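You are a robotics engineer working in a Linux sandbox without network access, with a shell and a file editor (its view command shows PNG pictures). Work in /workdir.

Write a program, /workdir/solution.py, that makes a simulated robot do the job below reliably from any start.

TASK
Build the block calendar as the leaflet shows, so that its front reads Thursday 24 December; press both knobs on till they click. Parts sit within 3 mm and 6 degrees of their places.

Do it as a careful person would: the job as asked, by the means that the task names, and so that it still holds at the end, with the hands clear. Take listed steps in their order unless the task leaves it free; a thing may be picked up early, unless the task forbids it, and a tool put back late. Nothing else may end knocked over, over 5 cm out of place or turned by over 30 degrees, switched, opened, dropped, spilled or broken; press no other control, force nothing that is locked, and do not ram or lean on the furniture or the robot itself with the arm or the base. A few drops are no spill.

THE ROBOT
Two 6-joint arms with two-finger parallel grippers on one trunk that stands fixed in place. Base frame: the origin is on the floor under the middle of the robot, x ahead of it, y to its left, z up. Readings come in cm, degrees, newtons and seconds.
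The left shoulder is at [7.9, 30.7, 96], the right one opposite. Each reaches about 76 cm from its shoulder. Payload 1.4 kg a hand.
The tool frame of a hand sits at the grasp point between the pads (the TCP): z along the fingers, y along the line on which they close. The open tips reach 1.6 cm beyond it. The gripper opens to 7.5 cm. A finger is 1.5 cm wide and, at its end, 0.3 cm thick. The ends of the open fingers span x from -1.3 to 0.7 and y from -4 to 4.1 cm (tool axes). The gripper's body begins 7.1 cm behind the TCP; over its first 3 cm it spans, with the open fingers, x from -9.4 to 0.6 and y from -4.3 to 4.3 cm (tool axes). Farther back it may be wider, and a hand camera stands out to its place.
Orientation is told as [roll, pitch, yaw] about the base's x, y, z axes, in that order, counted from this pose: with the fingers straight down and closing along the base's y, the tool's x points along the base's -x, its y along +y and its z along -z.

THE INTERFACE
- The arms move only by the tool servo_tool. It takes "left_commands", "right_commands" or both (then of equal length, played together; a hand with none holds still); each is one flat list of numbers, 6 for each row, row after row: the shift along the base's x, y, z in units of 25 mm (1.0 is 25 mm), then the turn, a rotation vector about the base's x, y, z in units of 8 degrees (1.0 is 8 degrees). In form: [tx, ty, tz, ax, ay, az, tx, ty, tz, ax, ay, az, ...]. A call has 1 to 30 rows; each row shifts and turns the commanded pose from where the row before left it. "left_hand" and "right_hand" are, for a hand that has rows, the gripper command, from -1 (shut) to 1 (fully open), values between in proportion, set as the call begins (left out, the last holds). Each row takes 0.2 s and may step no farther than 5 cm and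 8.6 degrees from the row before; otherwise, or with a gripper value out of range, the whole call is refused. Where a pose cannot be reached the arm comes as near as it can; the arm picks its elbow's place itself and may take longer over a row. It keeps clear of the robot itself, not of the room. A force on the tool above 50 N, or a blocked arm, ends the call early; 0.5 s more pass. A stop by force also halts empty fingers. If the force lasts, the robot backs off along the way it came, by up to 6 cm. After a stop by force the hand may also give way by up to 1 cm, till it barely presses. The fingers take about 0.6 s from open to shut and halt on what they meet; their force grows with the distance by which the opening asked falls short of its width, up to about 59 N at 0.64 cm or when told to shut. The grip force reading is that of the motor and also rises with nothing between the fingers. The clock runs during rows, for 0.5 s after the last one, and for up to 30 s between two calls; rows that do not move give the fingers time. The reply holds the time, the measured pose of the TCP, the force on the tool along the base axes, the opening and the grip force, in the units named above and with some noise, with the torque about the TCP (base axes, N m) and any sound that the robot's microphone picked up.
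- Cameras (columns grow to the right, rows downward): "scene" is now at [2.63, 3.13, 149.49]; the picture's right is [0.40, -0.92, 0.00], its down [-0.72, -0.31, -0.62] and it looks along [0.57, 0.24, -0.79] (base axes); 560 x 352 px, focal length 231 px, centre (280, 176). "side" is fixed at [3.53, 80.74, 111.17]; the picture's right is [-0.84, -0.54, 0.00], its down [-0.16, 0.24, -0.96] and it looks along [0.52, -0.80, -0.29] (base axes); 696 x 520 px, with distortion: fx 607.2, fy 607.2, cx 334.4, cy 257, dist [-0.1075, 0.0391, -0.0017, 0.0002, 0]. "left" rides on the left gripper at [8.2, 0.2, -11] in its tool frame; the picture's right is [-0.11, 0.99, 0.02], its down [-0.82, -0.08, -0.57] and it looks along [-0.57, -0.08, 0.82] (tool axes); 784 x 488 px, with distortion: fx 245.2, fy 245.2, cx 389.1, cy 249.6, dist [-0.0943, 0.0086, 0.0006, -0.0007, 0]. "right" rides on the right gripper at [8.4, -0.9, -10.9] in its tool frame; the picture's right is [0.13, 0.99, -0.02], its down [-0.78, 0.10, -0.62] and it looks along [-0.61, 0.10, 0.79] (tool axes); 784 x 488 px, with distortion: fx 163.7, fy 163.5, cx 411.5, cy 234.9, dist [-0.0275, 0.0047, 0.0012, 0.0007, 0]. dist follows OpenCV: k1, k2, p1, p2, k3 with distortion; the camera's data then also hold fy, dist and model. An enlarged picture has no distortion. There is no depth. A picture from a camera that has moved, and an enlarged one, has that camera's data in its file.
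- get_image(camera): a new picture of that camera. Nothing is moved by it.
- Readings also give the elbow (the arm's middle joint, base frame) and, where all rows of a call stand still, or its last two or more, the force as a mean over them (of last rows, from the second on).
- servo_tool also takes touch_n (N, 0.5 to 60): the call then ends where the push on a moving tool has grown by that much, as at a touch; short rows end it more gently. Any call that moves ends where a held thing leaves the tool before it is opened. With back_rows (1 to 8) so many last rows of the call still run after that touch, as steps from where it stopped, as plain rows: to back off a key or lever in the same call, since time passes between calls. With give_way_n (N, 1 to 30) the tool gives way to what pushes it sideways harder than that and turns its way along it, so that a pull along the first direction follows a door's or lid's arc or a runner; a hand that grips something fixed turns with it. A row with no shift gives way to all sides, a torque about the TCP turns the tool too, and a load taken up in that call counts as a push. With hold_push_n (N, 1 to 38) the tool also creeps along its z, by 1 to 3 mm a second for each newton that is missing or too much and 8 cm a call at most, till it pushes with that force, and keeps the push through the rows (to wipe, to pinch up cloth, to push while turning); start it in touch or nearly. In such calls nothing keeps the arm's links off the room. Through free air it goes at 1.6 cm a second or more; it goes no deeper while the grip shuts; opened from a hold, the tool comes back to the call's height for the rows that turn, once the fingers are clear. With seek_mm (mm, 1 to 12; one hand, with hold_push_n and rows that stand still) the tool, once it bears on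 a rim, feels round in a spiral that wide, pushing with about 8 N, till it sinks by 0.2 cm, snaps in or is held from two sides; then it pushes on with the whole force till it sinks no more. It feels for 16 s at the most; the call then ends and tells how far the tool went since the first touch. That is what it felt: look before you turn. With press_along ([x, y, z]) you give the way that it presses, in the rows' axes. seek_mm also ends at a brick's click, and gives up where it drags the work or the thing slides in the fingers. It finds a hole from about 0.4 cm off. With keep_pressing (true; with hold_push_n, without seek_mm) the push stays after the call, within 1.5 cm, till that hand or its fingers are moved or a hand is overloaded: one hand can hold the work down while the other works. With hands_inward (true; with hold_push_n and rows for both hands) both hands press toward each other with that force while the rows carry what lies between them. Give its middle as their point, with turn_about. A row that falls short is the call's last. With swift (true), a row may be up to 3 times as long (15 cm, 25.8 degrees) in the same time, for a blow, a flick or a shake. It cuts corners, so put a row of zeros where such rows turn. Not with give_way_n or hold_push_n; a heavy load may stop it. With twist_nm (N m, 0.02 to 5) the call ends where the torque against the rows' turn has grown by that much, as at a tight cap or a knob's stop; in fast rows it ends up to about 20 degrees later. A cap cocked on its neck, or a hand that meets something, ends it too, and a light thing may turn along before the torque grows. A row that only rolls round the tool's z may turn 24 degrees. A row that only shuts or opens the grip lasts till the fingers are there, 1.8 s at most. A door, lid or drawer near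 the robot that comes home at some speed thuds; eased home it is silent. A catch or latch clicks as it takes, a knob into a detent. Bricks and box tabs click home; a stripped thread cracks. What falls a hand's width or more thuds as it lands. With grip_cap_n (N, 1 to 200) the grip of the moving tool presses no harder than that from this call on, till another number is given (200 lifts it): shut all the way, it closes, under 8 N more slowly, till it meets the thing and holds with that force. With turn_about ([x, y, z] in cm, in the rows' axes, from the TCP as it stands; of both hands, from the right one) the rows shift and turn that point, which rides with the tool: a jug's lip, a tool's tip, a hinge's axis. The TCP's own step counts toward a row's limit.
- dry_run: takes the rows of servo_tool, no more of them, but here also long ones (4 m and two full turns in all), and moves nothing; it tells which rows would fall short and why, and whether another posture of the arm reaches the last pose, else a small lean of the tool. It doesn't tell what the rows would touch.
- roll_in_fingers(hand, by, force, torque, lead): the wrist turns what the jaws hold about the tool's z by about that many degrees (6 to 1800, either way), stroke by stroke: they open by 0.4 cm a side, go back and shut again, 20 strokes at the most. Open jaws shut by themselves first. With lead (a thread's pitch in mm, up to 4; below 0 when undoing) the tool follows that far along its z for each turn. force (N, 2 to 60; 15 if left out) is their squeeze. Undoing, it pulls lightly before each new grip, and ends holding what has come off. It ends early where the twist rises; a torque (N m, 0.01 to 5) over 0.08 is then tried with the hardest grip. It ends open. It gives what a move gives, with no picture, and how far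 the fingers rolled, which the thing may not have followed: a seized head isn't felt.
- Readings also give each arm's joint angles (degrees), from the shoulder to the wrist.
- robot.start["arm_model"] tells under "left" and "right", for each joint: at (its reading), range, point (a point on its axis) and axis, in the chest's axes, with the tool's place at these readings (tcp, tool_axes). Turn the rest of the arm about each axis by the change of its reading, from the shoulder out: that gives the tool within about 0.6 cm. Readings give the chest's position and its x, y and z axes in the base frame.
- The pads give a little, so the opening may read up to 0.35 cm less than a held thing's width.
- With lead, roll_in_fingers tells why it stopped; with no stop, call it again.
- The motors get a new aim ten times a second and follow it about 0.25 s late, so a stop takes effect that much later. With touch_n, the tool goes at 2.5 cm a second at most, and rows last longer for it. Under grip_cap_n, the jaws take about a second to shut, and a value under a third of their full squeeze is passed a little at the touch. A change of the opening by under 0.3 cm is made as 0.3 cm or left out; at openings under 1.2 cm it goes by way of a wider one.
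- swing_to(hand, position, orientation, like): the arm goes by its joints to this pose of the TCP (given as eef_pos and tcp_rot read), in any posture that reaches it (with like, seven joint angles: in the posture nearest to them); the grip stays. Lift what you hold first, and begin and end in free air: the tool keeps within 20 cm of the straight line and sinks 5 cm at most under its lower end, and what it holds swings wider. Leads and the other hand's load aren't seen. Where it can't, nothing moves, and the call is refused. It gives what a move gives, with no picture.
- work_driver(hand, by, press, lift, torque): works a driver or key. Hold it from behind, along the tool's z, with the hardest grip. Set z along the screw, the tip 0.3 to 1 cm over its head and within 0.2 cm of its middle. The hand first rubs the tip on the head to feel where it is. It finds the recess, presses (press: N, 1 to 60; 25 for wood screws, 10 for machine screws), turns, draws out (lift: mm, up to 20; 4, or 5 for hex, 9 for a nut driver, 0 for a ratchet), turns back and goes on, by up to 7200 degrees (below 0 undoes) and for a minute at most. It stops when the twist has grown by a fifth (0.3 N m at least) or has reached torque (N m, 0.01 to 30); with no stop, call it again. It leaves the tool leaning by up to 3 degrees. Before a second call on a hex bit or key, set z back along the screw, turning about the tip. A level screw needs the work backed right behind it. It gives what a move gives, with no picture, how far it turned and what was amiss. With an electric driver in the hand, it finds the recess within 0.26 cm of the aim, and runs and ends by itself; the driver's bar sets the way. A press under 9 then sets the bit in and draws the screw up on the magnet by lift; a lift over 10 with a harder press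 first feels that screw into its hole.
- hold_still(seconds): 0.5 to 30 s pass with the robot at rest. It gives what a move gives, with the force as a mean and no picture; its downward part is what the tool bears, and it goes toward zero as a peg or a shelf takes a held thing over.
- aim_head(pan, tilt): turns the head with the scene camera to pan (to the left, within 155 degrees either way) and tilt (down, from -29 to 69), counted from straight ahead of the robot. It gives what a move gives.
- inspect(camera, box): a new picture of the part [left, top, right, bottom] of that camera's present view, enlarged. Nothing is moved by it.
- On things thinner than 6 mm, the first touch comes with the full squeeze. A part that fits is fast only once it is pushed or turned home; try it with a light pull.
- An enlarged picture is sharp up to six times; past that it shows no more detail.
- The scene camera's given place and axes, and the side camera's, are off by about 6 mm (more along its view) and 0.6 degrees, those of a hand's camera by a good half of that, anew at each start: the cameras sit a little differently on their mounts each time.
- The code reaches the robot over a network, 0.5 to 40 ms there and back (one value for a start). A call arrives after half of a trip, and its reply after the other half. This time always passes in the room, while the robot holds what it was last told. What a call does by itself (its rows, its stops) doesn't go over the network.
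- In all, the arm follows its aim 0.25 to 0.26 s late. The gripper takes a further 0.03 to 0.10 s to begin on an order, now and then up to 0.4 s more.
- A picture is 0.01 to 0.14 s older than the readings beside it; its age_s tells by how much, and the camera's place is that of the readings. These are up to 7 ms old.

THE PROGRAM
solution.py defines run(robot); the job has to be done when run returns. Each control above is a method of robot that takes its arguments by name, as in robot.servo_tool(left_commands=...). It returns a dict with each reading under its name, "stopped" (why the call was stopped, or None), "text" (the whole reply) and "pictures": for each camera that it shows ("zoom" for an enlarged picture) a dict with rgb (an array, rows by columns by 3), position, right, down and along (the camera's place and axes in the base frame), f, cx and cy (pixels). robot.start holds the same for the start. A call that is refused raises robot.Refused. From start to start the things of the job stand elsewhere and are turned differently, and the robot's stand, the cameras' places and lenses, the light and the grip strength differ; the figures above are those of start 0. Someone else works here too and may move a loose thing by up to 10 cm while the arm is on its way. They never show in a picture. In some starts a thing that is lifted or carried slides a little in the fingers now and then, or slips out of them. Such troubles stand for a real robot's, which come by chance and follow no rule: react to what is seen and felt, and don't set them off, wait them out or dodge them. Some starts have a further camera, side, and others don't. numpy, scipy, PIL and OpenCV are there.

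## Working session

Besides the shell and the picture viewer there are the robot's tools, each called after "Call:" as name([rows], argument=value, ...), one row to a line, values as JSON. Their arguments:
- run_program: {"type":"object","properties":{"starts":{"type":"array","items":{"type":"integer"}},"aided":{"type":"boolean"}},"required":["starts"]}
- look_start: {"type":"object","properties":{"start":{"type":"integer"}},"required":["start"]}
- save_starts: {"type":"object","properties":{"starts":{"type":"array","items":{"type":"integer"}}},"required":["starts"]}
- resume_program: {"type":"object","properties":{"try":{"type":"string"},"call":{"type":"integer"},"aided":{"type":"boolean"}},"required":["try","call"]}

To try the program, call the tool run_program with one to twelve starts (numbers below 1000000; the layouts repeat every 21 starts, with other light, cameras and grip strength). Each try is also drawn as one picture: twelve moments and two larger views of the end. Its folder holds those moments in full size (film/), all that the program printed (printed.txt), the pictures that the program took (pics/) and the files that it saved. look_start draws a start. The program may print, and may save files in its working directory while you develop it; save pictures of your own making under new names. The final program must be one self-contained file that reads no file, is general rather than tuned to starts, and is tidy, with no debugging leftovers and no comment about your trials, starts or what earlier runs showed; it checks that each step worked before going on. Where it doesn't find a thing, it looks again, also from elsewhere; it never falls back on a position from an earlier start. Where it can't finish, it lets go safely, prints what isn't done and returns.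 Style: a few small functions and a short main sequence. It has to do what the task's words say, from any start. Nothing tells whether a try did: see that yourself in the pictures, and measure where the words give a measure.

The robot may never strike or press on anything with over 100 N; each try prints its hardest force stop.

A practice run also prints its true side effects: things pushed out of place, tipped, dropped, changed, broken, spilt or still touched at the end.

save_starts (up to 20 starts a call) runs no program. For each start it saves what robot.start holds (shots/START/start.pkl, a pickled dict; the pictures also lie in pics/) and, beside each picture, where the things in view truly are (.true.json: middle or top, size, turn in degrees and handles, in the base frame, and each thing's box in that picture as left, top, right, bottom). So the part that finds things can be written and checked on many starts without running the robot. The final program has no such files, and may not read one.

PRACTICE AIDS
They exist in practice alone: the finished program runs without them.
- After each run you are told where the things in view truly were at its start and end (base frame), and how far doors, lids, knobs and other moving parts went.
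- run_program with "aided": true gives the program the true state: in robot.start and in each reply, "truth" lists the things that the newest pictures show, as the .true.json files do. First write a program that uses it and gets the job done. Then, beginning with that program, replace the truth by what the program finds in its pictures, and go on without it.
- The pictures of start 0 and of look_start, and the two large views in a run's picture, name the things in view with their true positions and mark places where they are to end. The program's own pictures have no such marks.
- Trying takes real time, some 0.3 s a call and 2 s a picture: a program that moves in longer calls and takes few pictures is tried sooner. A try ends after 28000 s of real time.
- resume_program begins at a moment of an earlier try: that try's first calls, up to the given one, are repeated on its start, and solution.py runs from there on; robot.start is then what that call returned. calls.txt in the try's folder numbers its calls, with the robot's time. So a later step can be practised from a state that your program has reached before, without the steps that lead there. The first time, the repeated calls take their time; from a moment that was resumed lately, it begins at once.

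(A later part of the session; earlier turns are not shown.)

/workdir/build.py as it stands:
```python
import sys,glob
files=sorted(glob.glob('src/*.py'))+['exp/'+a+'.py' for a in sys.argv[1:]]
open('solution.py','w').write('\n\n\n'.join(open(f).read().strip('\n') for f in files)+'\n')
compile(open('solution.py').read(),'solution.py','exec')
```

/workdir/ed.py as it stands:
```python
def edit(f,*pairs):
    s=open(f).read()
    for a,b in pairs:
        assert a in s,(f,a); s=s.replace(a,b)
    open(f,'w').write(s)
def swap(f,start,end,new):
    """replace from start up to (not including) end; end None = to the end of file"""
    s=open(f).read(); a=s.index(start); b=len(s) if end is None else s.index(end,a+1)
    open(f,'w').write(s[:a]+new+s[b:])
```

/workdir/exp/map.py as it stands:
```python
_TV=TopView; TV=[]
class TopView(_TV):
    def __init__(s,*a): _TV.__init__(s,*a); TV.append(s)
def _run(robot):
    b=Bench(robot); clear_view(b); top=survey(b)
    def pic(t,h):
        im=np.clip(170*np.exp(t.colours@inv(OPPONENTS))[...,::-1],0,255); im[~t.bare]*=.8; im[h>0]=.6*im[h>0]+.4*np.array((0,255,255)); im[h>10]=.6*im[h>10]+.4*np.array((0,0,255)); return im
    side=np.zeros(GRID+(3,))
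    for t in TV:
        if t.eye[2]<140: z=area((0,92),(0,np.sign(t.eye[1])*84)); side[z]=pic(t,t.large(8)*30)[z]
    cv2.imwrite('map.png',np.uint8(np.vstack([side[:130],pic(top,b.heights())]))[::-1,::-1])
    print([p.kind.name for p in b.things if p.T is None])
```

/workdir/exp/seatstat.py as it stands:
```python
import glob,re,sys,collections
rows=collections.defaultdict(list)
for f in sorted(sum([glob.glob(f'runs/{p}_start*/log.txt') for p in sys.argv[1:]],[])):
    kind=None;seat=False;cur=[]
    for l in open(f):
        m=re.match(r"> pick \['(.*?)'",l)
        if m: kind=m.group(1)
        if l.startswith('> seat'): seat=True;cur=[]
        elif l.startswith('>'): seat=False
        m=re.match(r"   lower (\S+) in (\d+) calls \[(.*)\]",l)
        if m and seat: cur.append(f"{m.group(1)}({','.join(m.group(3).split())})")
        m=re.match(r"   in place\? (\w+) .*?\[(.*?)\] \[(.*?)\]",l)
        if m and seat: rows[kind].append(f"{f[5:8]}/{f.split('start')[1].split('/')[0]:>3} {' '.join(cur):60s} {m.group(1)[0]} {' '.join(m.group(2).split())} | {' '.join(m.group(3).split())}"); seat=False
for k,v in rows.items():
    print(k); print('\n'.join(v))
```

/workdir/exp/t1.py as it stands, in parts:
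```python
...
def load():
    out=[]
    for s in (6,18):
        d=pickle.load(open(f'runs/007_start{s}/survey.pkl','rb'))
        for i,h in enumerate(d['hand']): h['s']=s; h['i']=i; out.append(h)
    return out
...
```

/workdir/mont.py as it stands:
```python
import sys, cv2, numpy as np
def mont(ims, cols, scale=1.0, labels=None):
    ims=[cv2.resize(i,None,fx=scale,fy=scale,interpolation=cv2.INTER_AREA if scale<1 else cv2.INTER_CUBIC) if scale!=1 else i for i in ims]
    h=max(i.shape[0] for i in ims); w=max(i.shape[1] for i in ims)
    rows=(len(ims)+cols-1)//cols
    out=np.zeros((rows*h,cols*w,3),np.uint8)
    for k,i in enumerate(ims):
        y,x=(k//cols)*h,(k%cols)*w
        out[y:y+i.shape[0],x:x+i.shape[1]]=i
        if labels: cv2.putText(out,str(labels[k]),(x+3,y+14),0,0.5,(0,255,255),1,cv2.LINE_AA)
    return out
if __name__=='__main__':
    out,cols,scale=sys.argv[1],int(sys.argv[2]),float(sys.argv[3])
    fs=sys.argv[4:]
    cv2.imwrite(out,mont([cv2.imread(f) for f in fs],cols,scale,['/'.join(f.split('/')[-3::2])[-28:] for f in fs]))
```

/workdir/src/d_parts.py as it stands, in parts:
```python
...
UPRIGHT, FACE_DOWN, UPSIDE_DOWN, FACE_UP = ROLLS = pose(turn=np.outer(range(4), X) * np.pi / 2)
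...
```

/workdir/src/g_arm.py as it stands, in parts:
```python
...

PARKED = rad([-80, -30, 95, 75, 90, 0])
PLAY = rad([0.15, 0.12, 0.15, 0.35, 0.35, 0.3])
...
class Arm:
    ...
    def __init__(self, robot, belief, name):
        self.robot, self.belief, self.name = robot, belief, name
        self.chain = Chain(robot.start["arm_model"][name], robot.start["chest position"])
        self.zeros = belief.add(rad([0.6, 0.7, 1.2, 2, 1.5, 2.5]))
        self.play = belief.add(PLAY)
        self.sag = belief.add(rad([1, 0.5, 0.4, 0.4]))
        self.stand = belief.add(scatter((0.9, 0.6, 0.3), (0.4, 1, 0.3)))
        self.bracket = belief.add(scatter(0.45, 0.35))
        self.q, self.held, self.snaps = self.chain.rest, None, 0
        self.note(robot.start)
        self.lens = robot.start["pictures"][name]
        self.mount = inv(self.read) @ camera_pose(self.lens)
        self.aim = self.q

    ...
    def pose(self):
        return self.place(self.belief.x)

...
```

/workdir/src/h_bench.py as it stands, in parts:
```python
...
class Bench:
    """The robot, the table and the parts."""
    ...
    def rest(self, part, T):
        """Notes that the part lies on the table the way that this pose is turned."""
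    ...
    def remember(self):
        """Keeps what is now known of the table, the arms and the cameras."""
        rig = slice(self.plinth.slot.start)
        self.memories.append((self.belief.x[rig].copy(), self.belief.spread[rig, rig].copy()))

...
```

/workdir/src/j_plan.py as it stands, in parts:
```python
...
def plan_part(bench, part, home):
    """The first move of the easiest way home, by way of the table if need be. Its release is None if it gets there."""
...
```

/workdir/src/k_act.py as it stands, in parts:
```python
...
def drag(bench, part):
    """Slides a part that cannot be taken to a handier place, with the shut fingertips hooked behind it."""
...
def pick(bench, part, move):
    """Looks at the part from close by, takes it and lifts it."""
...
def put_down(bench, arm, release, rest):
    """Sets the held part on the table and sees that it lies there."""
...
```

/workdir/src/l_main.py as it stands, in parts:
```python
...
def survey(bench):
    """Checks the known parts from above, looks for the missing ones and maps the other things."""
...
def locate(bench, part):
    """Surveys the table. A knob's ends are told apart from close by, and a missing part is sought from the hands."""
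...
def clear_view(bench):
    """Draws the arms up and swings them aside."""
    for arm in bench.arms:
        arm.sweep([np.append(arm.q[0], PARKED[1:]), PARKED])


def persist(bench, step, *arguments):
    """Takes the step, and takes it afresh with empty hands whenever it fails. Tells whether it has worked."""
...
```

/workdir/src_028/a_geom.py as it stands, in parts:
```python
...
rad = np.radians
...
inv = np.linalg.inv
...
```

Call:
run_program(starts=[2,4,13,0,8,5], aided=true)

```text
start 2: the program ran to its end; ended at 21 s after 41 calls; force stops 0; side effects: none; picture: runs/030_start2/film.png
truly, at the start (base frame, cm): 
truly, at the end (base frame, cm): calendar plinth middle [38.4, 1.7, 76.1], turned -81.0 degrees; red number cube middle [46.5, 26.5, 76.9], turned -72.0 degrees; green number cube middle [48.6, 66.6, 76.9], turned -70.0 degrees; weekday bar middle [48.0, 10.0, 75.7], turned 97.0 degrees; month bar middle [28.8, 43.5, 75.7], turned -171.0 degrees; side post middle [32.7, 33.4, 78.9], turned 63.0 degrees; side post middle [35.0, 53.2, 78.9], turned -21.0 degrees; top rail middle [60.1, 8.8, 75.5], turned 39.0 degrees; red knob middle [39.8, 31.6, 75.6], turned 132.0 degrees; red knob middle [53.2, 47.7, 75.6], turned 93.0 degrees; spray bottle middle [15.9, 62.4, 88.2], turned -22.0 degrees
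1x [] | 1x real time 32

start 4: the program ran to its end; ended at 25 s after 50 calls; force stops 0; side effects: none; picture: runs/030_start4/film.png
truly, at the start (base frame, cm): 
truly, at the end (base frame, cm): calendar plinth middle [47.8, 24.8, 75.6], turned 134.0 degrees; red number cube middle [28.6, 33.2, 76.4], turned -44.0 degrees; green number cube middle [52.1, 13.6, 76.4], turned 111.0 degrees; weekday bar middle [52.6, 1.7, 75.3], turned -123.0 degrees; month bar middle [53.0, 54.2, 75.3], turned 25.0 degrees; side post middle [27.7, 54.1, 78.2], turned -78.0 degrees; side post middle [39.3, 46.5, 78.2], turned 109.0 degrees; top rail middle [36.9, 7.6, 75.0], turned -66.0 degrees; red knob middle [58.1, 8.2, 75.2], turned 1.0 degrees; red knob middle [63.4, 3.3, 75.2], turned -11.0 degrees
1x [] | 1x real time 44

start 13: the program ran to its end; ended at 22 s after 46 calls; force stops 0; side effects: none; picture: runs/030_start13/film.png
truly, at the start (base frame, cm): 
truly, at the end (base frame, cm): calendar plinth middle [52.6, -0.9, 74.5], turned 166.0 degrees; red number cube middle [46.3, -11.4, 75.4], turned -94.0 degrees; green number cube middle [50.0, 9.1, 75.4], turned 87.0 degrees; weekday bar middle [39.7, -24.0, 74.2], turned 89.0 degrees; month bar middle [49.7, 32.9, 74.2], turned -162.0 degrees; side post middle [51.7, 22.6, 77.3], turned -59.0 degrees; side post middle [39.4, 22.1, 77.3], turned 120.0 degrees; top rail middle [48.0, -28.3, 73.9], turned 114.0 degrees; red knob middle [57.0, -13.5, 74.1], turned 145.0 degrees; red knob middle [36.7, -1.4, 74.1], turned 34.0 degrees
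1x [] | 1x real time 38

start 0: the program ran to its end; ended at 26 s after 51 calls; force stops 0; side effects: none; picture: runs/030_start0/film.png
truly, at the start (base frame, cm): calendar plinth middle [59.7, 24.1, 74.9], turned 115.0 degrees; red number cube middle [47.6, 6.3, 75.7], turned -80.0 degrees; green number cube middle [35.1, 33.4, 75.7], turned -30.0 degrees; weekday bar middle [54.5, -1.2, 74.7], turned -104.0 degrees; month bar middle [38.5, 26.1, 74.7], turned -172.0 degrees; side post middle [47.2, 40.4, 77.4], turned 130.0 degrees; side post middle [48.3, 32.1, 77.4], turned -88.0 degrees; top rail middle [69.1, -11.6, 74.4], turned 179.0 degrees; red knob middle [39.1, 16.5, 74.5], turned 24.0 degrees; red knob middle [45.8, 11.9, 74.5], turned -38.0 degrees; post holder middle [50.8, 47.1, 74.7], turned -39.0 degrees; paperback middle [53.5, 59.5, 82.6], turned -92.0 degrees
truly, at the end (base frame, cm): calendar plinth middle [59.7, 24.1, 74.9], turned 115.0 degrees; red number cube middle [47.6, 6.3, 75.7], turned -80.0 degrees; green number cube middle [35.1, 33.4, 75.7], turned -30.0 degrees; weekday bar middle [54.5, -1.2, 74.7], turned -104.0 degrees; month bar middle [38.5, 26.1, 74.7], turned -172.0 degrees; side post middle [47.2, 40.4, 77.4], turned 130.0 degrees; side post middle [48.3, 32.1, 77.4], turned -88.0 degrees; top rail middle [69.1, -11.6, 74.4], turned 179.0 degrees; red knob middle [39.1, 16.5, 74.5], turned 24.0 degrees; red knob middle [45.8, 11.9, 74.5], turned -38.0 degrees
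1x [] | 1x real time 47

start 8: the program ran to its end; ended at 24 s after 46 calls; force stops 0; side effects: none; picture: runs/030_start8/film.png
truly, at the start (base frame, cm): calendar plinth middle [42.7, -3.3, 74.3], turned 164.0 degrees; red number cube middle [63.1, -13.8, 75.1], turned -101.0 degrees; green number cube middle [57.0, 33.8, 75.1], turned -19.0 degrees; weekday bar middle [49.2, -13.6, 74.1], turned 50.0 degrees; month bar middle [66.1, 8.4, 74.1], turned 170.0 degrees; side post middle [71.0, 32.2, 76.9], turned 36.0 degrees; side post middle [57.5, 3.3, 76.9], turned 27.0 degrees; top rail middle [57.7, -24.1, 73.8], turned -79.0 degrees; red knob middle [34.0, -10.8, 73.9], turned -88.0 degrees; red knob middle [39.5, 13.7, 73.9], turned -83.0 degrees; spray bottle middle [51.6, -48.4, 86.6], turned 169.0 degrees
truly, at the end (base frame, cm): calendar plinth middle [42.7, -3.3, 74.3], turned 164.0 degrees; red number cube middle [63.1, -13.8, 75.1], turned -101.0 degrees; green number cube middle [57.0, 33.8, 75.1], turned -19.0 degrees; weekday bar middle [49.2, -13.6, 74.1], turned 50.0 degrees; month bar middle [66.1, 8.4, 74.1], turned 170.0 degrees; side post middle [71.0, 32.2, 76.9], turned 36.0 degrees; side post middle [57.5, 3.3, 76.9], turned 27.0 degrees; top rail middle [57.7, -24.1, 73.8], turned -79.0 degrees; red knob middle [34.0, -10.8, 73.9], turned -88.0 degrees; red knob middle [39.5, 13.7, 73.9], turned -83.0 degrees
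1x [] | 1x real time 36

start 5: the program ran to its end; ended at 22 s after 35 calls; force stops 0; side effects: none; picture: runs/030_start5/film.png
truly, at the start (base frame, cm): calendar plinth middle [50.4, -20.6, 75.5], turned -58.0 degrees; red number cube middle [45.4, -3.2, 76.3], turned -40.0 degrees; green number cube middle [59.6, 15.6, 76.3], turned -61.0 degrees; weekday bar middle [28.8, 15.0, 75.2], turned 83.0 degrees; month bar middle [61.7, -14.5, 75.2], turned -73.0 degrees; side post middle [54.5, 28.4, 78.1], turned 38.0 degrees; side post middle [33.6, 36.0, 78.1], turned 10.0 degrees; top rail middle [70.2, -5.9, 74.9], turned 172.0 degrees; red knob middle [51.9, 23.1, 75.1], turned 21.0 degrees; red knob middle [56.9, 2.5, 75.1], turned -66.0 degrees; post holder middle [40.2, 35.2, 76.8], turned -91.0 degrees
truly, at the end (base frame, cm): calendar plinth middle [50.4, -20.6, 75.5], turned -58.0 degrees; red number cube middle [45.4, -3.2, 76.3], turned -40.0 degrees; green number cube middle [59.6, 15.6, 76.3], turned -61.0 degrees; weekday bar middle [28.8, 15.0, 75.2], turned 83.0 degrees; month bar middle [61.7, -14.5, 75.2], turned -73.0 degrees; side post middle [54.5, 28.4, 78.1], turned 38.0 degrees; side post middle [33.6, 36.0, 78.1], turned 10.0 degrees; top rail middle [70.2, -5.9, 74.9], turned 172.0 degrees; red knob middle [51.9, 23.1, 75.1], turned 21.0 degrees; red knob middle [56.9, 2.5, 75.1], turned -66.0 degrees
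1x [] | 1x real time 31
```

```bash
cd /workdir && rm -f tmp/*.png; python3 mont.py tmp/a.png 3 1.2 runs/030_start{2,4,13,0,8,5}/map.png
```

```text
(no output)
```

View /workdir/tmp/a.png

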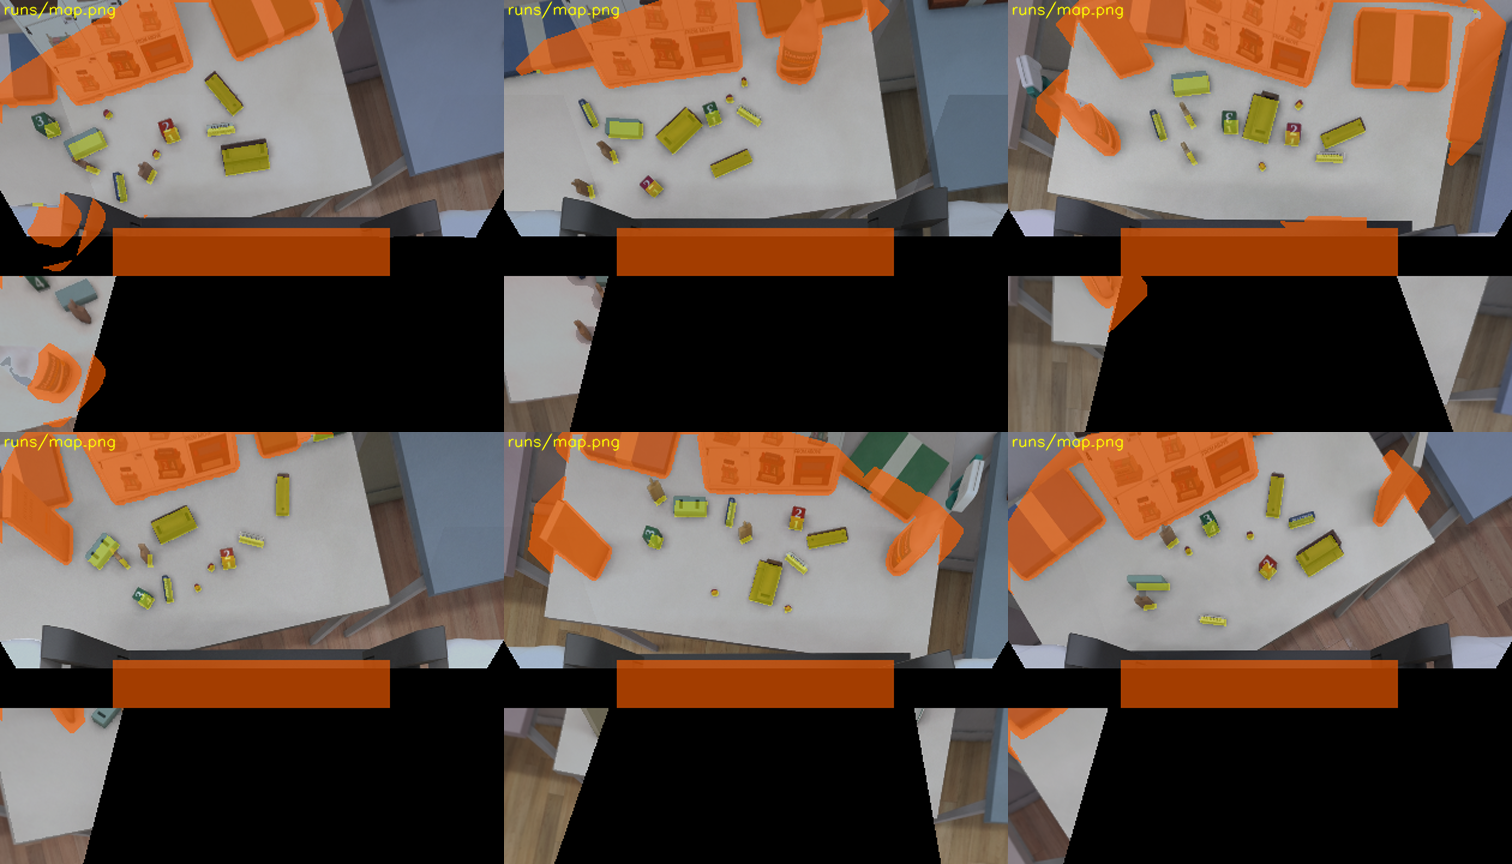

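```bash
cd /workdir && python3 - <<'E'
from ed import *
edit('src/g_arm.py',("PARKED = rad([-80, -30, 95, 75, 90, 0])","PARKED = rad([-80, -30, 95, 84, 90, 0])"))
import pickle; print(pickle.load(open('shots/0/start.pkl','rb'))['arm_model']['left']['range'])
E
cat > exp/flip.py <<'E'
def _run(robot):
    b=Bench(robot); clear_view(b); survey(b); b.remember(); p=b.parts[6]
    for U in (UPSIDE_DOWN,UPRIGHT):
        def turn(b):
            for i in range(6):
                if p.T is None or not i: locate(b,p)
                T=p.T; p.T=T@U; m=plan_part(b,p,p.kind.homes[0]); p.T=T
                if m is None: drag(b,p); continue
                if m.release is None or (p.pose@U)[2,2]>.9: return
                m=m._replace(grip=U@m.grip,release=m.release@inv(U),rest=m.rest@inv(U))
                pick(b,p,m); put_down(b,m.arm,m.release,m.rest); b.remember()
        print('turned',persist(b,turn),p.T is not None and p.pose[2,:3])
E
python3 build.py dev flip
```

```text
[[-148.0, 173.0], [-88.0, 118.0], [0.0, 0.0], [2.0, 175.0], [-88.0, 88.0], [2.0, 178.0], [-118.0, 118.0]]
```

Call:
run_program(starts=[10,13], aided=true)

```text
start 10: the program ran to its end; ended at 201 s after 211 calls; force stops 0; side effects: none; picture: runs/031_start10/film.png
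truly, at the start (base frame, cm): calendar plinth middle [38.1, 9.1, 75.3], turned 136.0 degrees; red number cube middle [37.4, -15.6, 76.0], turned -39.0 degrees; green number cube middle [33.0, -8.8, 76.0], turned -175.0 degrees; weekday bar middle [39.4, 20.6, 75.0], turned -19.0 degrees; month bar middle [30.7, -27.5, 75.0], turned -100.0 degrees; side post middle [49.4, -1.8, 77.7], turned 165.0 degrees; side post middle [43.9, 25.9, 77.7], turned -88.0 degrees; top rail middle [49.3, -12.9, 74.8], turned -66.0 degrees; red knob middle [35.7, -33.1, 74.9], turned -63.0 degrees; red knob middle [31.3, -18.4, 74.9], turned 7.0 degrees; post holder middle [54.0, 15.2, 76.5], turned -88.0 degrees
truly, at the end (base frame, cm): calendar plinth middle [38.1, 9.1, 75.3], turned 136.0 degrees; red number cube middle [37.4, -15.6, 76.0], turned -39.0 degrees; green number cube middle [33.0, -8.8, 76.0], turned -175.0 degrees; weekday bar middle [39.4, 20.6, 75.0], turned -19.0 degrees; month bar middle [30.7, -27.5, 75.0], turned -100.0 degrees; side post middle [49.4, -1.8, 77.7], turned 165.0 degrees; side post middle [43.9, 25.9, 77.7], turned -88.0 degrees; top rail middle [28.0, 1.5, 74.8], turned -120.0 degrees; red knob middle [35.7, -33.1, 74.9], turned -63.0 degrees; red knob middle [31.3, -18.4, 74.9], turned 7.0 degrees; post holder middle [54.0, 15.2, 76.5], turned -88.0 degrees
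1x turned True [ 0.  0. -1.] | 1x turned True [ 0. -0.  1.] | 1x real time 176

start 13: the program ran to its end; ended at 233 s after 307 calls; force stops 0; side effects: none; picture: runs/031_start13/film.png
truly, at the start (base frame, cm): 
truly, at the end (base frame, cm): 
1x the rail does not lie as it did | 1x turned True [-1.  0.  0.] | 1x turned True [0. 0. 1.] | 1x real time 222
```

```bash
cd /workdir && for s in 10 13; do grep -v "^      v\|offset\|free_hands\|survey\|recognise s\|> pick\|> put" runs/031_start$s/log.txt | cut -c1-200; done
```

```text
> plan_part ['rail'] 0.8s at [ 49.58 -14.24  74.12] up [-0.  0. -1.] right q [ 7. 66. 62. 58. 68. 72.] tilt 22.0 to [27.8  0.6] up [-1.  0.  0.] yaw 119.0 tilt 68.0
   lower 0.11 in 4 calls [0.29 0.2 ]
   in hand [0.21 0.02 1.67] low 0.16
> plan_part ['rail'] 0.7s at [28.11  1.02 80.08] up [-1.  0. -0.] left q [ 35.  20. 148. -33.  45. -35.] tilt 60.0 to [35.8 36.2] up [0. 0. 1.] yaw -90.0 tilt 30.0
   lower 0.05 in 5 calls [0.18 0.05]
   in hand [ 0.02 -0.01  1.33] low 0.13
> plan_part ['rail'] 0.5s at [35.89 36.31 74.6 ] up [ 0. -0.  1.] left q [-20.  30. 123.  28.  90.  70.] tilt 0.0 home
turned True [ 0.  0. -1.]
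> plan_part ['rail'] 0.6s at [35.87 36.29 74.59] up [ 0.  0. -1.] left q [-30.  42. 111.  39.  71.  58.] tilt 23.0 to [ 46.6 -27.4] up [-1.  0.  0.] yaw -61.0 tilt 68.0
   lower 0.69 in 3 calls [0.03 0.11]
   in hand [ 0.12 -0.    1.47] low 0.8
> plan_part ['rail'] 0.7s at [ 46.42 -27.07  80.14] up [-1. -0. -0.] right q [-19.  61.  78.  64.  41.  61.] tilt 53.0 to [27.8  1. ] up [0. 0. 1.] yaw 60.0 tilt 38.0
   lower 0.14 in 5 calls [0.18 0.03]
   in hand [-0.12  0.01  1.4 ] low 0.13
> plan_part ['rail'] 0.5s at [27.97  0.98 74.51] up [ 0. -0.  1.] left q [ 56.  37. 108.  31.  83. -64.] tilt 7.0 home
turned True [ 0. -0.  1.]
real time 176
> plan_part ['rail'] -> None
> drag ['rail'] call 69 t=41
   drag [ 46.89 -27.36] right by [-0.52  1.93] tool z [ 0.34  0.   -0.94] y [0. 1. 0.]
    recognise r rail 1 [ 47.46 -28.25  74.32] up [-0. -0.  1.]
    recognise r rail 1 NOT FOUND
Setback: the rail does not lie as it did
> plan_part ['rail'] -> None
> drag ['rail'] call 109 t=69
   drag [ 47.24 -35.13] right by [-9.36 -3.51] tool z [ 0.33 -0.09 -0.94] y [0.26 0.97 0.  ]
    recognise r rail 1 [ 47.16 -35.59  73.98] up [-0. -0.  1.]
   lower -0.81 in 6 calls [0.05 0.  ]
> plan_part ['rail'] -> None
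> drag ['rail'] call 154 t=99
   drag [ 39.67 -39.59] right by [-6.47  7.62] tool z [ 0. -0. -1.] y [0.5  0.87 0.  ]
   lower -0.88 in 6 calls [0.1  0.04]
> plan_part ['rail'] 0.8s at [ 33.14 -31.9   74.14] up [ 0. -0. -1.] right q [-11.  28. 128.  24.  90.  49.] tilt 0.0 to [27.4  3.8] up [-0. -0. -1.] yaw -150.0 tilt 0.0
   lower 0.42 in 5 calls [0.11 0.  ]
   in hand [0.09 0.01 1.19] low 0.56
> plan_part ['rail'] 0.7s at [27.8   3.46 73.87] up [ 0.  0. -1.] left q [31. 52. 97. 46. 64. 58.] tilt 30.0 to [ 29. -19.] up [-1.  0.  0.] yaw -61.0 tilt 60.0
   lower -0.07 in 5 calls [ 0.3  -0.21]
   in hand [ 0.   -0.01  1.47] low 0.06
> plan_part ['rail'] 0.4s at [ 29.4  -19.23  80.22] up [-1. -0. -0.] right q [-18.  50. 127.  40.  29.  49.] tilt 68.0 home
turned True [-1.  0.  0.]
> plan_part ['rail'] 0.8s at [ 29.1  -19.02  80.18] up [-1.  0.  0.] left q [ 57.  41. 110. -27.  62. -18.] tilt 60.0 to [38.2 10.6] up [0. 0. 1.] yaw 30.0 tilt 30.0
   lower 0.30 in 4 calls [0.09 0.11]
   in hand [ 0.16 -0.    1.22] low 0.35
> plan_part ['rail'] 0.5s at [38.27 10.74 73.69] up [0. 0. 1.] right q [53. 58. 73. 29. 99. 21.] tilt 23.0 home
turned True [0. 0. 1.]
real time 222
```

```bash
cd /workdir; python3 build.py dev
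```

```text
(no output)
```

Call:
run_program(starts=[23,25,11,34,15,17,24,33])

```text
start 23: the program ran to its end; ended at 780 s after 798 calls; force stops 0; side effects: none; picture: runs/032_start23/film.png
truly, at the start (base frame, cm): 
truly, at the end (base frame, cm): calendar plinth middle [32.4, 6.4, 76.1], turned -44.0 degrees; red number cube middle [31.7, 9.1, 79.3], turned -44.0 degrees; green number cube middle [35.1, 5.9, 79.3], turned -44.0 degrees; weekday bar middle [30.4, 4.4, 76.2], turned -44.0 degrees; month bar middle [33.4, 7.6, 84.3], turned -44.0 degrees; side post middle [29.3, 11.4, 80.1], turned -44.0 degrees; side post middle [37.6, 3.5, 80.1], turned -44.0 degrees; top rail middle [33.5, 7.5, 82.8], turned -44.0 degrees; red knob middle [29.3, 11.4, 84.4], turned 58.0 degrees; red knob middle [37.6, 3.5, 84.4], turned 155.0 degrees; spray bottle middle [15.9, 62.4, 88.2], turned -22.0 degrees
1x The calendar reads Thursday 24 December. | 1x real time 744

start 25: the program ran to its end; ended at 834 s after 843 calls; force stops 0; side effects: none; picture: runs/032_start25/film.png
truly, at the start (base frame, cm): 
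truly, at the end (base frame, cm): calendar plinth middle [32.8, -8.6, 75.6], turned -135.0 degrees; red number cube middle [35.2, -8.1, 78.6], turned -135.0 degrees; green number cube middle [32.2, -11.1, 78.6], turned -135.0 degrees; weekday bar middle [30.9, -6.8, 75.7], turned -135.0 degrees; month bar middle [33.6, -9.6, 83.2], turned -135.0 degrees; side post middle [30.0, -13.2, 79.4], turned -135.0 degrees; side post middle [37.4, -5.8, 79.4], turned -135.0 degrees; top rail middle [33.6, -9.5, 81.8], turned -135.0 degrees; red knob middle [37.4, -5.8, 83.3], turned 20.0 degrees; red knob middle [30.0, -13.2, 83.3], turned 28.0 degrees
1x something is in the left hand's way | 1x The calendar reads Thursday 24 December. | 1x real time 769

start 11: the program ran to its end; ended at 762 s after 767 calls; force stops 0; side effects: none; picture: runs/032_start11/film.png
truly, at the start (base frame, cm): 
truly, at the end (base frame, cm): calendar plinth middle [32.4, -5.4, 75.2], turned -135.0 degrees; red number cube middle [34.8, -4.9, 78.1], turned -135.0 degrees; green number cube middle [31.9, -7.8, 78.1], turned -135.0 degrees; weekday bar middle [30.5, -3.6, 75.3], turned -135.0 degrees; month bar middle [33.3, -6.4, 82.6], turned -135.0 degrees; side post middle [29.6, -10.0, 78.8], turned 45.0 degrees; side post middle [37.0, -2.7, 78.8], turned 45.0 degrees; top rail middle [33.4, -6.4, 81.2], turned 45.0 degrees; red knob middle [29.6, -10.0, 82.7], turned 45.0 degrees; red knob middle [37.0, -2.7, 82.7], turned -150.0 degrees
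1x The calendar reads Thursday 24 December. | 1x real time 701

start 34: the program ran to its end; ended at 744 s after 753 calls; force stops 0; side effects: none; picture: runs/032_start34/film.png
truly, at the start (base frame, cm): 
truly, at the end (base frame, cm): calendar plinth middle [31.0, 9.0, 74.5], turned -44.0 degrees; red number cube middle [30.4, 11.7, 77.8], turned -44.0 degrees; green number cube middle [33.7, 8.5, 77.8], turned -44.0 degrees; weekday bar middle [29.0, 7.0, 74.6], turned -44.0 degrees; month bar middle [32.1, 10.2, 82.7], turned -44.0 degrees; side post middle [36.1, 6.1, 78.6], turned -44.0 degrees; side post middle [28.0, 13.9, 78.6], turned 136.0 degrees; top rail middle [32.1, 10.0, 81.2], turned -44.0 degrees; red knob middle [28.0, 13.9, 82.8], turned -42.0 degrees; red knob middle [36.1, 6.1, 82.8], turned 122.0 degrees
1x the month bar does not lie as it did | 1x The calendar reads Thursday 24 December. | 1x real time 695

start 15: the program ran to its end; ended at 877 s after 884 calls; force stops 0; side effects: none; picture: runs/032_start15/film.png
truly, at the start (base frame, cm): calendar plinth middle [49.7, 11.2, 74.7], turned -159.0 degrees; red number cube middle [35.4, 3.0, 75.5], turned -37.0 degrees; green number cube middle [23.6, 22.7, 75.5], turned 64.0 degrees; weekday bar middle [36.2, -7.3, 74.4], turned -93.0 degrees; month bar middle [31.5, 27.5, 74.4], turned 68.0 degrees; side post middle [41.3, 52.1, 77.4], turned 13.0 degrees; side post middle [38.9, 39.3, 77.4], turned -50.0 degrees; top rail middle [60.4, -3.2, 74.1], turned -41.0 degrees; red knob middle [51.4, -19.2, 74.2], turned -19.0 degrees; red knob middle [40.1, 22.7, 74.2], turned 8.0 degrees; paperback middle [52.5, -38.8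, 82.3], turned -134.0 degrees; post holder middle [48.6, 41.5, 74.4], turned -121.0 degrees; leaflet middle [74.1, 16.7, 86.2], turned -71.0 degrees
truly, at the end (base frame, cm): calendar plinth middle [26.2, 0.0, 74.7], turned 89.0 degrees; red number cube middle [24.9, -2.1, 77.8], turned 89.0 degrees; green number cube middle [24.9, 2.3, 77.8], turned 89.0 degrees; weekday bar middle [29.0, -0.1, 74.8], turned 89.0 degrees; month bar middle [24.7, 0.2, 82.6], turned 89.0 degrees; side post middle [24.8, -5.4, 78.6], turned -91.0 degrees; side post middle [24.9, 5.6, 78.6], turned -91.0 degrees; top rail middle [24.8, 0.0, 81.1], turned -91.0 degrees; red knob middle [24.9, 5.6, 82.6], turned 83.0 degrees; red knob middle [24.8, -5.4, 82.6], turned -143.0 degrees
1x the knob does not lie as it did | 1x The calendar reads Thursday 24 December. | 1x real time 829

start 17: the program ran to its end; ended at 830 s after 861 calls; force stops 0; side effects: none; picture: runs/032_start17/film.png
truly, at the start (base frame, cm): calendar plinth middle [37.8, 7.1, 74.8], turned -146.0 degrees; red number cube middle [27.8, 24.5, 75.6], turned -39.0 degrees; green number cube middle [63.3, -3.1, 75.6], turned -118.0 degrees; weekday bar middle [38.4, -20.7, 74.5], turned -105.0 degrees; month bar middle [51.2, 46.5, 74.5], turned -168.0 degrees; side post middle [41.1, 25.9, 77.5], turned 126.0 degrees; side post middle [48.5, 13.8, 77.5], turned -152.0 degrees; top rail middle [62.2, -21.5, 74.2], turned 133.0 degrees; red knob middle [51.7, 2.9, 74.3], turned 55.0 degrees; red knob middle [60.5, 2.7, 74.3], turned 83.0 degrees; paperback middle [46.7, -41.6, 82.4], turned 99.0 degrees; spray bottle middle [32.3, 54.3, 87.0], turned 164.0 degrees; post holder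 middle [62.8, 26.5, 74.5], turned -106.0 degrees
truly, at the end (base frame, cm): calendar plinth middle [32.1, 6.2, 74.8], turned -45.0 degrees; red number cube middle [31.5, 8.7, 77.9], turned -45.0 degrees; green number cube middle [34.6, 5.6, 77.9], turned -45.0 degrees; weekday bar middle [30.1, 4.2, 74.9], turned -45.0 degrees; month bar middle [33.0, 7.2, 82.7], turned -45.0 degrees; side post middle [36.9, 3.2, 78.7], turned 135.0 degrees; side post middle [29.2, 11.0, 78.7], turned 135.0 degrees; top rail middle [33.0, 7.1, 81.2], turned 135.0 degrees; red knob middle [29.2, 11.0, 82.8], turned 165.0 degrees; red knob middle [36.9, 3.2, 82.8], turned -176.0 degrees; spray bottle middle [32.3, 54.3, 87.0], turned 164.0 degrees
1x The calendar reads Thursday 24 December. | 1x real time 779

start 24: the program ran to its end; ended at 1018 s after 1007 calls; force stops 0; side effects: none; picture: runs/032_start24/film.png
truly, at the start (base frame, cm): calendar plinth middle [49.6, 18.3, 75.2], turned 126.0 degrees; red number cube middle [67.5, 19.6, 75.9], turned -53.0 degrees; green number cube middle [43.6, 3.9, 75.9], turned 103.0 degrees; weekday bar middle [46.0, -12.8, 74.9], turned 63.0 degrees; month bar middle [39.2, 32.8, 74.9], turned -63.0 degrees; side post middle [51.0, 32.2, 77.7], turned 74.0 degrees; side post middle [46.5, 45.2, 77.7], turned 16.0 degrees; top rail middle [70.7, -12.7, 74.6], turned 131.0 degrees; red knob middle [61.3, 17.1, 74.7], turned 98.0 degrees; red knob middle [60.6, -7.7, 74.7], turned -139.0 degrees; paperback middle [32.7, 47.3, 82.8], turned -127.0 degrees; post holder middle [55.1, 44.0, 74.9], turned -51.0 degrees
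truly, at the end (base frame, cm): calendar plinth middle [36.8, -6.4, 75.2], turned -120.0 degrees; red number cube middle [39.0, -5.2, 78.1], turned -120.0 degrees; green number cube middle [37.0, -8.8, 78.1], turned -120.0 degrees; weekday bar middle [34.6, -5.2, 75.3], turned -120.0 degrees; month bar middle [38.0, -7.1, 82.6], turned -119.0 degrees; side post middle [40.5, -2.6, 78.8], turned 60.0 degrees; side post middle [35.4, -11.5, 78.8], turned -120.0 degrees; top rail middle [38.0, -7.1, 81.2], turned -119.0 degrees; red knob middle [35.4, -11.5, 82.6], turned 110.0 degrees; red knob middle [40.5, -2.6, 82.6], turned -68.0 degrees; paperback middle [32.7, 47.3, 82.8], turned -127.0 degrees
1x The calendar reads Thursday 24 December. | 1x real time 940

start 33: the program ran to its end; ended at 935 s after 928 calls; force stops 0; side effects: none; picture: runs/032_start33/film.png
truly, at the start (base frame, cm): calendar plinth middle [51.1, -2.6, 75.6], turned 133.0 degrees; red number cube middle [52.8, 8.9, 76.4], turned -84.0 degrees; green number cube middle [42.8, -21.5, 76.4], turned -1.0 degrees; weekday bar middle [49.5, -26.8, 75.3], turned 102.0 degrees; month bar middle [55.0, 24.1, 75.3], turned -97.0 degrees; side post middle [67.1, 24.2, 78.2], turned -92.0 degrees; side post middle [42.9, 15.0, 78.2], turned 129.0 degrees; top rail middle [60.7, -34.4, 75.1], turned 34.0 degrees; red knob middle [46.6, -37.7, 75.2], turned 5.0 degrees; red knob middle [66.3, -3.4, 75.2], turned -29.0 degrees; paperback middle [46.7, 44.6, 83.3], turned 166.0 degrees; spray bottle middle [67.2, 43.8, 87.8], turned 76.0 degrees
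truly, at the end (base frame, cm): calendar plinth middle [34.5, -4.9, 75.6], turned -135.0 degrees; red number cube middle [37.0, -4.4, 78.7], turned -135.0 degrees; green number cube middle [34.0, -7.4, 78.7], turned -135.0 degrees; weekday bar middle [32.6, -3.1, 75.7], turned -135.0 degrees; month bar middle [35.6, -6.0, 83.4], turned -135.0 degrees; side post middle [39.2, -2.1, 79.4], turned -134.0 degrees; side post middle [31.7, -9.6, 79.4], turned -135.0 degrees; top rail middle [35.5, -5.9, 81.9], turned 45.0 degrees; red knob middle [31.7, -9.6, 83.4], turned 127.0 degrees; red knob middle [39.2, -2.1, 83.4], turned 156.0 degrees
1x the knob does not lie as it did | 1x Not done: month bar. | 1x real time 857
```

```bash
cd /workdir; cp -r src src_032; ls runs/032_start33 | grep -v "^v0"; tail -42 runs/032_start33/log.txt | cut -c1-130; python3 exp/seatstat.py 029 032 | awk '/^[a-z]/{print} /\) .*\)| F /{print}' | cut -c1-130; grep -B12 "hand's way" runs/032_start25/log.txt runs/029_start10/log.txt | grep -v "     v" | cut -c1-220
```

```text
calls.txt
film
film.png
log.txt
moves.txt
pics
printed.txt
solution.py
state567.pkl
    offset 0.17 [-0.11  0.11 -0.42]
      v904 l plinth      True m0.86 sh0.30 chi0 [-0.06  0.05 -0.  ] [-0.   0.1  0. ]
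      v904 l rail        True m0.89 sh0.49 chi1 [ 0.01  0.04 -0.09] [0.1 0.7 0.6]
      v904 l month bar   True m0.96 sh0.69 chi0 [-0.    0.02 -0.09] [ 0.9 -0.1 -0.1]
      v904 l weekday bar True m0.92 sh0.69 chi0 [-0.01  0.01  0.  ] [-0.1  0.3  0.3]
      v904 l knob        True m0.97 sh0.30 chi0 [ 0.01  0.02 -0.  ] [ 0.2 -0.  -0. ]
      v904 l knob        True m0.92 sh1.00 chi0 [-0.    0.03 -0.07] [ 0.9  0.2 -0. ]
    offset 0.11 [ 0.08 -0.03 -0.22]
   lower 0.15 in 4 calls [ 0.08 -0.13]
    offset 0.19 [-0.08  0.15 -0.28]
   in hand [0.13 0.01 1.64] low 8.21
      v912 l plinth      True m0.88 sh0.47 chi0 [0.04 0.04 0.01] [-0.   0.2  0.1]
      v912 l rail        True m0.82 sh0.81 chi0 [-0.01 -0.01 -0.05] [-0.2  0.4  0.3]
      v912 l weekday bar True m0.92 sh0.69 chi0 [-0.01  0.01  0.02] [0.  0.3 0.3]
      v912 l month bar   True m0.88 sh1.00 chi6 [-0.14  0.32 -0.11] [ 0.2 -4.1 -3.8]
      v912 l knob        True m0.88 sh0.53 chi0 [-0.03  0.03  0.  ] [ 0.2 -0.2 -0.1]
      v912 l knob        True m0.89 sh1.00 chi0 [-0.    0.02 -0.04] [0.2 0.  0.2]
   in place? True month bar [-0.17  0.05  0.05] [ 4.4 -0.6  0. ]
> free_hands [] call 912 t=847
> survey [] call 914 t=849
      v917 s plinth      True m0.94 sh0.60 chi0 [ 0.02 -0.02  0.02] [0.  0.1 0.2]
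      v917 s rail        True m0.92 sh0.71 chi0 [0.   0.01 0.01] [ 1.3  0.9 -0.5]
      v917 s weekday bar True m0.98 sh0.70 chi0 [ 0.01 -0.03  0.  ] [ 0.5  0.2 -0.2]
      v917 s month bar   True m0.80 sh1.00 chi9 [ 0.23 -0.13 -0.09] [ 1.5  0.3 -0.2]
      v917 s post        True m0.92 sh0.30 chi0 [-0.02  0.01 -0.  ] [-0.1 -0.4  0. ]
      v917 s post        True m0.94 sh0.41 chi0 [-0.02 -0.01  0.  ] [-0.7 -0.1 -0. ]
      v917 s red cube    True m0.94 sh0.46 chi0 [-0.    0.03  0.  ] [ 0.4  0.8 -0.3]
      v917 s green cube  True m0.94 sh0.47 chi1 [-0.04  0.13 -0.04] [-1.2  0.2  0.2]
      v917 s knob        True m0.92 sh0.65 chi0 [-0.04 -0.06 -0.02] [-0.1 -0.5  0.3]
      v917 s knob        True m0.93 sh0.77 chi0 [ 0.01 -0.02 -0.05] [-0.2 -0.1  0. ]
      v918 s post holder True m0.92 sh1.00 chi0 [-0.    0.01 -0.02] [0.1 0.1 0.2]
   in place? True post [-0.   -0.04  0.06] [0.1 0.  0. ]
   in place? True post [ 0.01 -0.04  0.06] [ 0.1  0.2 -0.8]
   in place? True red cube [-0.06  0.01  0.08] [-0.4  0.3  0.2]
   in place? True green cube [ 0.   -0.02  0.09] [-1.1  0.2  0.1]
   in place? True weekday bar [ 0.08  0.01 -0.1 ] [ 0.6  0.2 -0. ]
   in place? True rail [-0.07  0.    0.04] [ 0.1 -0.1 -0.1]
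   in place? True knob [-0.02 -0.04  0.06] [-0.5 -0.3 -0. ]
   in place? True knob [ 0.01 -0.05  0.11] [-0.1  0.2 -0. ]
   in place? False month bar [-0.02  0.1   0.36] [ 5.6 -0.8 -0.1]
Not done: month bar.
real time 857
post
032/ 23 1.48(0.09,-0.02) -0.03(0.02,0.)                              T -0.02 -0.01 0.07 | -0.2 -0.3 -0.
032/ 34 1.44(0.2,-0.13) -0.08(0.1,0.01)                              T 0.02 -0.02 0.05 | 0.1 -0.4 0.1
red cube
029/  9 0.17(0.2,0.14) 0.06(0.1,0.16)                                T 0. -0.02 0.05 | 0.4 0.9 0.3
032/ 15 0.23(0.05,-0.1) -0.07(0.11,0.05)                             T 0.06 -0.08 -0.01 | 0.2 -0.2 -0.
green cube
029/ 10 0.18(0.09,-0.21) 0.01(-0.01,0.13)                            T -0.13 0.02 -0.01 | 0.2 -0. -0.2
032/ 15 4.19(0.05,-0.1) 4.14(0.01,0.05) 4.13(0.01,0.03) -0.02(0.04,0.05) T 0.04 -0.01 -0.04 | 0.4 -0.1 0.1
032/ 24 3.97(0.02,0.14) 0.04(-0.01,0.05)                             T -0. -0.03 0.06 | -0.4 -0.4 0.3
weekday bar
029/  9 0.21(0.02,0.18) -0.27(-0.04,-0.01)                           T 0.16 -0.05 0.01 | 0.9 -0.2 -0.
032/ 15 0.26(0.03,-0.21) -0.12(-0.12,-0.1)                           T -0.02 -0.07 0.01 | 0.8 -0.6 0.1
rail
032/ 33 2.19(0.17,0.05) 0.03(0.03,0.11)                              T -0.06 0.03 0.05 | -0.8 -0.2 -0.1
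knob
032/ 24 0.92(0.31,0.11) 0.10(-0.06,0.09)                             T -0.07 -0.02 0.03 | -0.4 0.2 -0.1
month bar
032/ 17 0.49(0.08,0.11) 0.17(0.05,0.09)                              T -0.03 -0. 0.23 | -0.2 -1.6 0.5
032/ 33 0.28(0.1,-0.1) 0.15(0.08,-0.13)                              T -0.17 0.05 0.05 | 4.4 -0.6 0.
runs/032_start25/log.txt-    offset 0.25 [-0.19  0.13 -0.07]
runs/032_start25/log.txt-    offset 0.27 [-0.22  0.13 -0.98]
runs/032_start25/log.txt:Setback: something is in the left hand's way
--
runs/029_start10/log.txt-> plan_part ['red cube'] 4.4s at [ 37.19 -16.41  75.84] up [ 0. -1. -0.] left q [ 44.  78.  34.  62.  38. -82.] tilt 53.0 to [43.4 37.4] up [0. 0. 1.] yaw 0.0 tilt 38.0
runs/029_start10/log.txt-> pick ['red cube'] call 225 t=181
runs/029_start10/log.txt:Setback: something is in the left hand's way
```

```bash
cd /workdir; grep -v "     v" runs/032_start25/log.txt | grep -B8 -A6 "hand's way" | cut -c1-170; n=$(ls runs/032_start25/state*.pkl | head -1 | tr -dc '0-9' | tail -c 3); awk -v n=$n '$1>=n-8 && $1<=n+3' runs/032_start25/moves.txt; echo; awk '$1>=226 && $1<=238' runs/029_start10/moves.txt; grep "v22[6-9]\|v23[0-5]" runs/029_start10/log.txt
```

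```text
   lower -0.04 in 5 calls [0.11 0.12]
   in hand [0.07 0.   1.7 ] low 0.07
> plan_part ['month bar'] 0.6s at [42.99 22.19 75.23] up [-0.  0.  1.] left q [ 13.  39. 101.  32.  88. -16.] tilt 7.0 home
> pick ['month bar'] call 743 t=685
> seat ['left'] call 754 t=693
    offset 0.34 [ 0.06 -0.32 -3.28]
    offset 0.25 [-0.19  0.13 -0.07]
    offset 0.27 [-0.22  0.13 -0.98]
Setback: something is in the left hand's way
> free_hands [] call 766 t=706
> put_down ['left'] call 769 t=709
   lower -0.06 in 5 calls [ 0.03 -0.01]
   in hand [0.1 0.  1.8] low 0.01
> survey [] call 782 t=720
> plan_part ['month bar'] 0.5s at [35.04 14.91 75.17] up [ 0. -0.  1.] left q [ 28.  31. 116.  25.  90.  -2.] tilt 8.0 home
760 l 2 p [34.08 -9.46 85.71] F [ 1.  -0.6 -0.3] lead [ 0.1 -0.9  1.4 -1.1 -0.5 -0.3] w 1.85
761 l 1 p [33.84 -9.38 85.06] F [ 2.5 -2.8  0.5] lead [ 0.2 -0.8 -0.2  0.1 -0.2 -0.1] w 1.85
762 l 1 p [33.92 -9.32 85.25] F [-1.8  2.8 -1.7] lead [ 0.1 -0.6 -0.6  0.5 -0.3 -0.1] w 1.85
763 l 1 p [34.07 -9.82 85.88] F [ 2.9 -4.7  0.1] lead [ 0.1 -0.8  0.9 -0.3 -0.2 -0.1] w 1.85
764 l 2 p [33.83 -9.18 84.98] F [ 3.5 -6.2  1.4] lead [ 0.1 -0.5 -0.7  0.2 -0.1 -0. ] w 1.85
765 l 1 p [33.79 -9.31 85.41] F [-3.1  3.2 -0.8] lead [ 0.2  0.3 -0.6  0.1  0.2  0.1] w 1.85
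766 l 1 p [34.15 -9.82 86.02] F [ 3.1 -3.4  0.4] lead [ 0.1  0.   1.  -0.7 -0.  -0. ] w 1.85
768 l 2 p [34.   -9.61 85.94] F [-0.9  0.3  1.3] lead [ 0.1 -0.   0.  -0.5  0.   0. ] w 1.85
769 l 5 p [33.7  -9.04 89.55] F [-3.3  4.  -1.6] lead [-0.1  1.4 -3.6  1.5  0.  -0.1] w 1.85

226 l 2 p [ 10.79  49.8  113.75] F [-0.3 -0.5  0.4] lead [ 0.   0.1 -0.2  0.1  0.1  0.1] w 5.53
228 l 50 p [ 38.18 -15.07  81.46] F [ 2.5 -1.6  1.1] lead [ 0.2  1.4 -2.   0.5 -1.   0.3] w 5.53
231 l 3 p [ 38.22 -14.9   78.72] F [-1.   1.2  1. ] lead [ 0.4 -0.7  2.5 -1.9 -0.5  0.4] w 5.53
232 l 1 p [ 38.2  -15.02  78.9 ] F [10.  -7.3 -2.2] lead [ 0.3 -1.3  0.8 -0.6 -0.1  0.2] w 5.53
234 l 2 p [ 38.21 -15.16  77.89] F [-1.3  1.1  1.6] lead [ 0.2  2.  -0.5 -0.  -0.3  0.1] w 5.53
235 l 1 p [ 38.2  -15.13  77.23] F [-1.8  1.1  0.4] lead [0.1 0.5 0.2 0.1 0.4 0.5] w 5.53
237 l 1 p [ 38.39 -15.29  77.39] F [ 5.5 -4.2 -1.6] lead [ 0.1 -1.1  1.6 -0.4  0.3 -0.3] w 5.53
238 l 1 p [ 37.85 -14.83  76.54] F [-1.6  0.4  0.3] lead [ 0.1 -1.1 -0.4  0.2  0.4 -0.5] w 5.53
      v229 l green cube  True m0.86 sh1.00 chi2 [-0.2   0.23  0.39] [-0.2 -0.5  0.2]
      v230 l red cube    True m0.97 sh1.00 chi2 [-0.14  0.03  0.08] [ 0.2 -0.6  0.1]
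      v233 l red cube    True m0.96 sh1.00 chi4 [ 0.1   0.24 -0.03] [ 0.1 -0.3  0.4]
```

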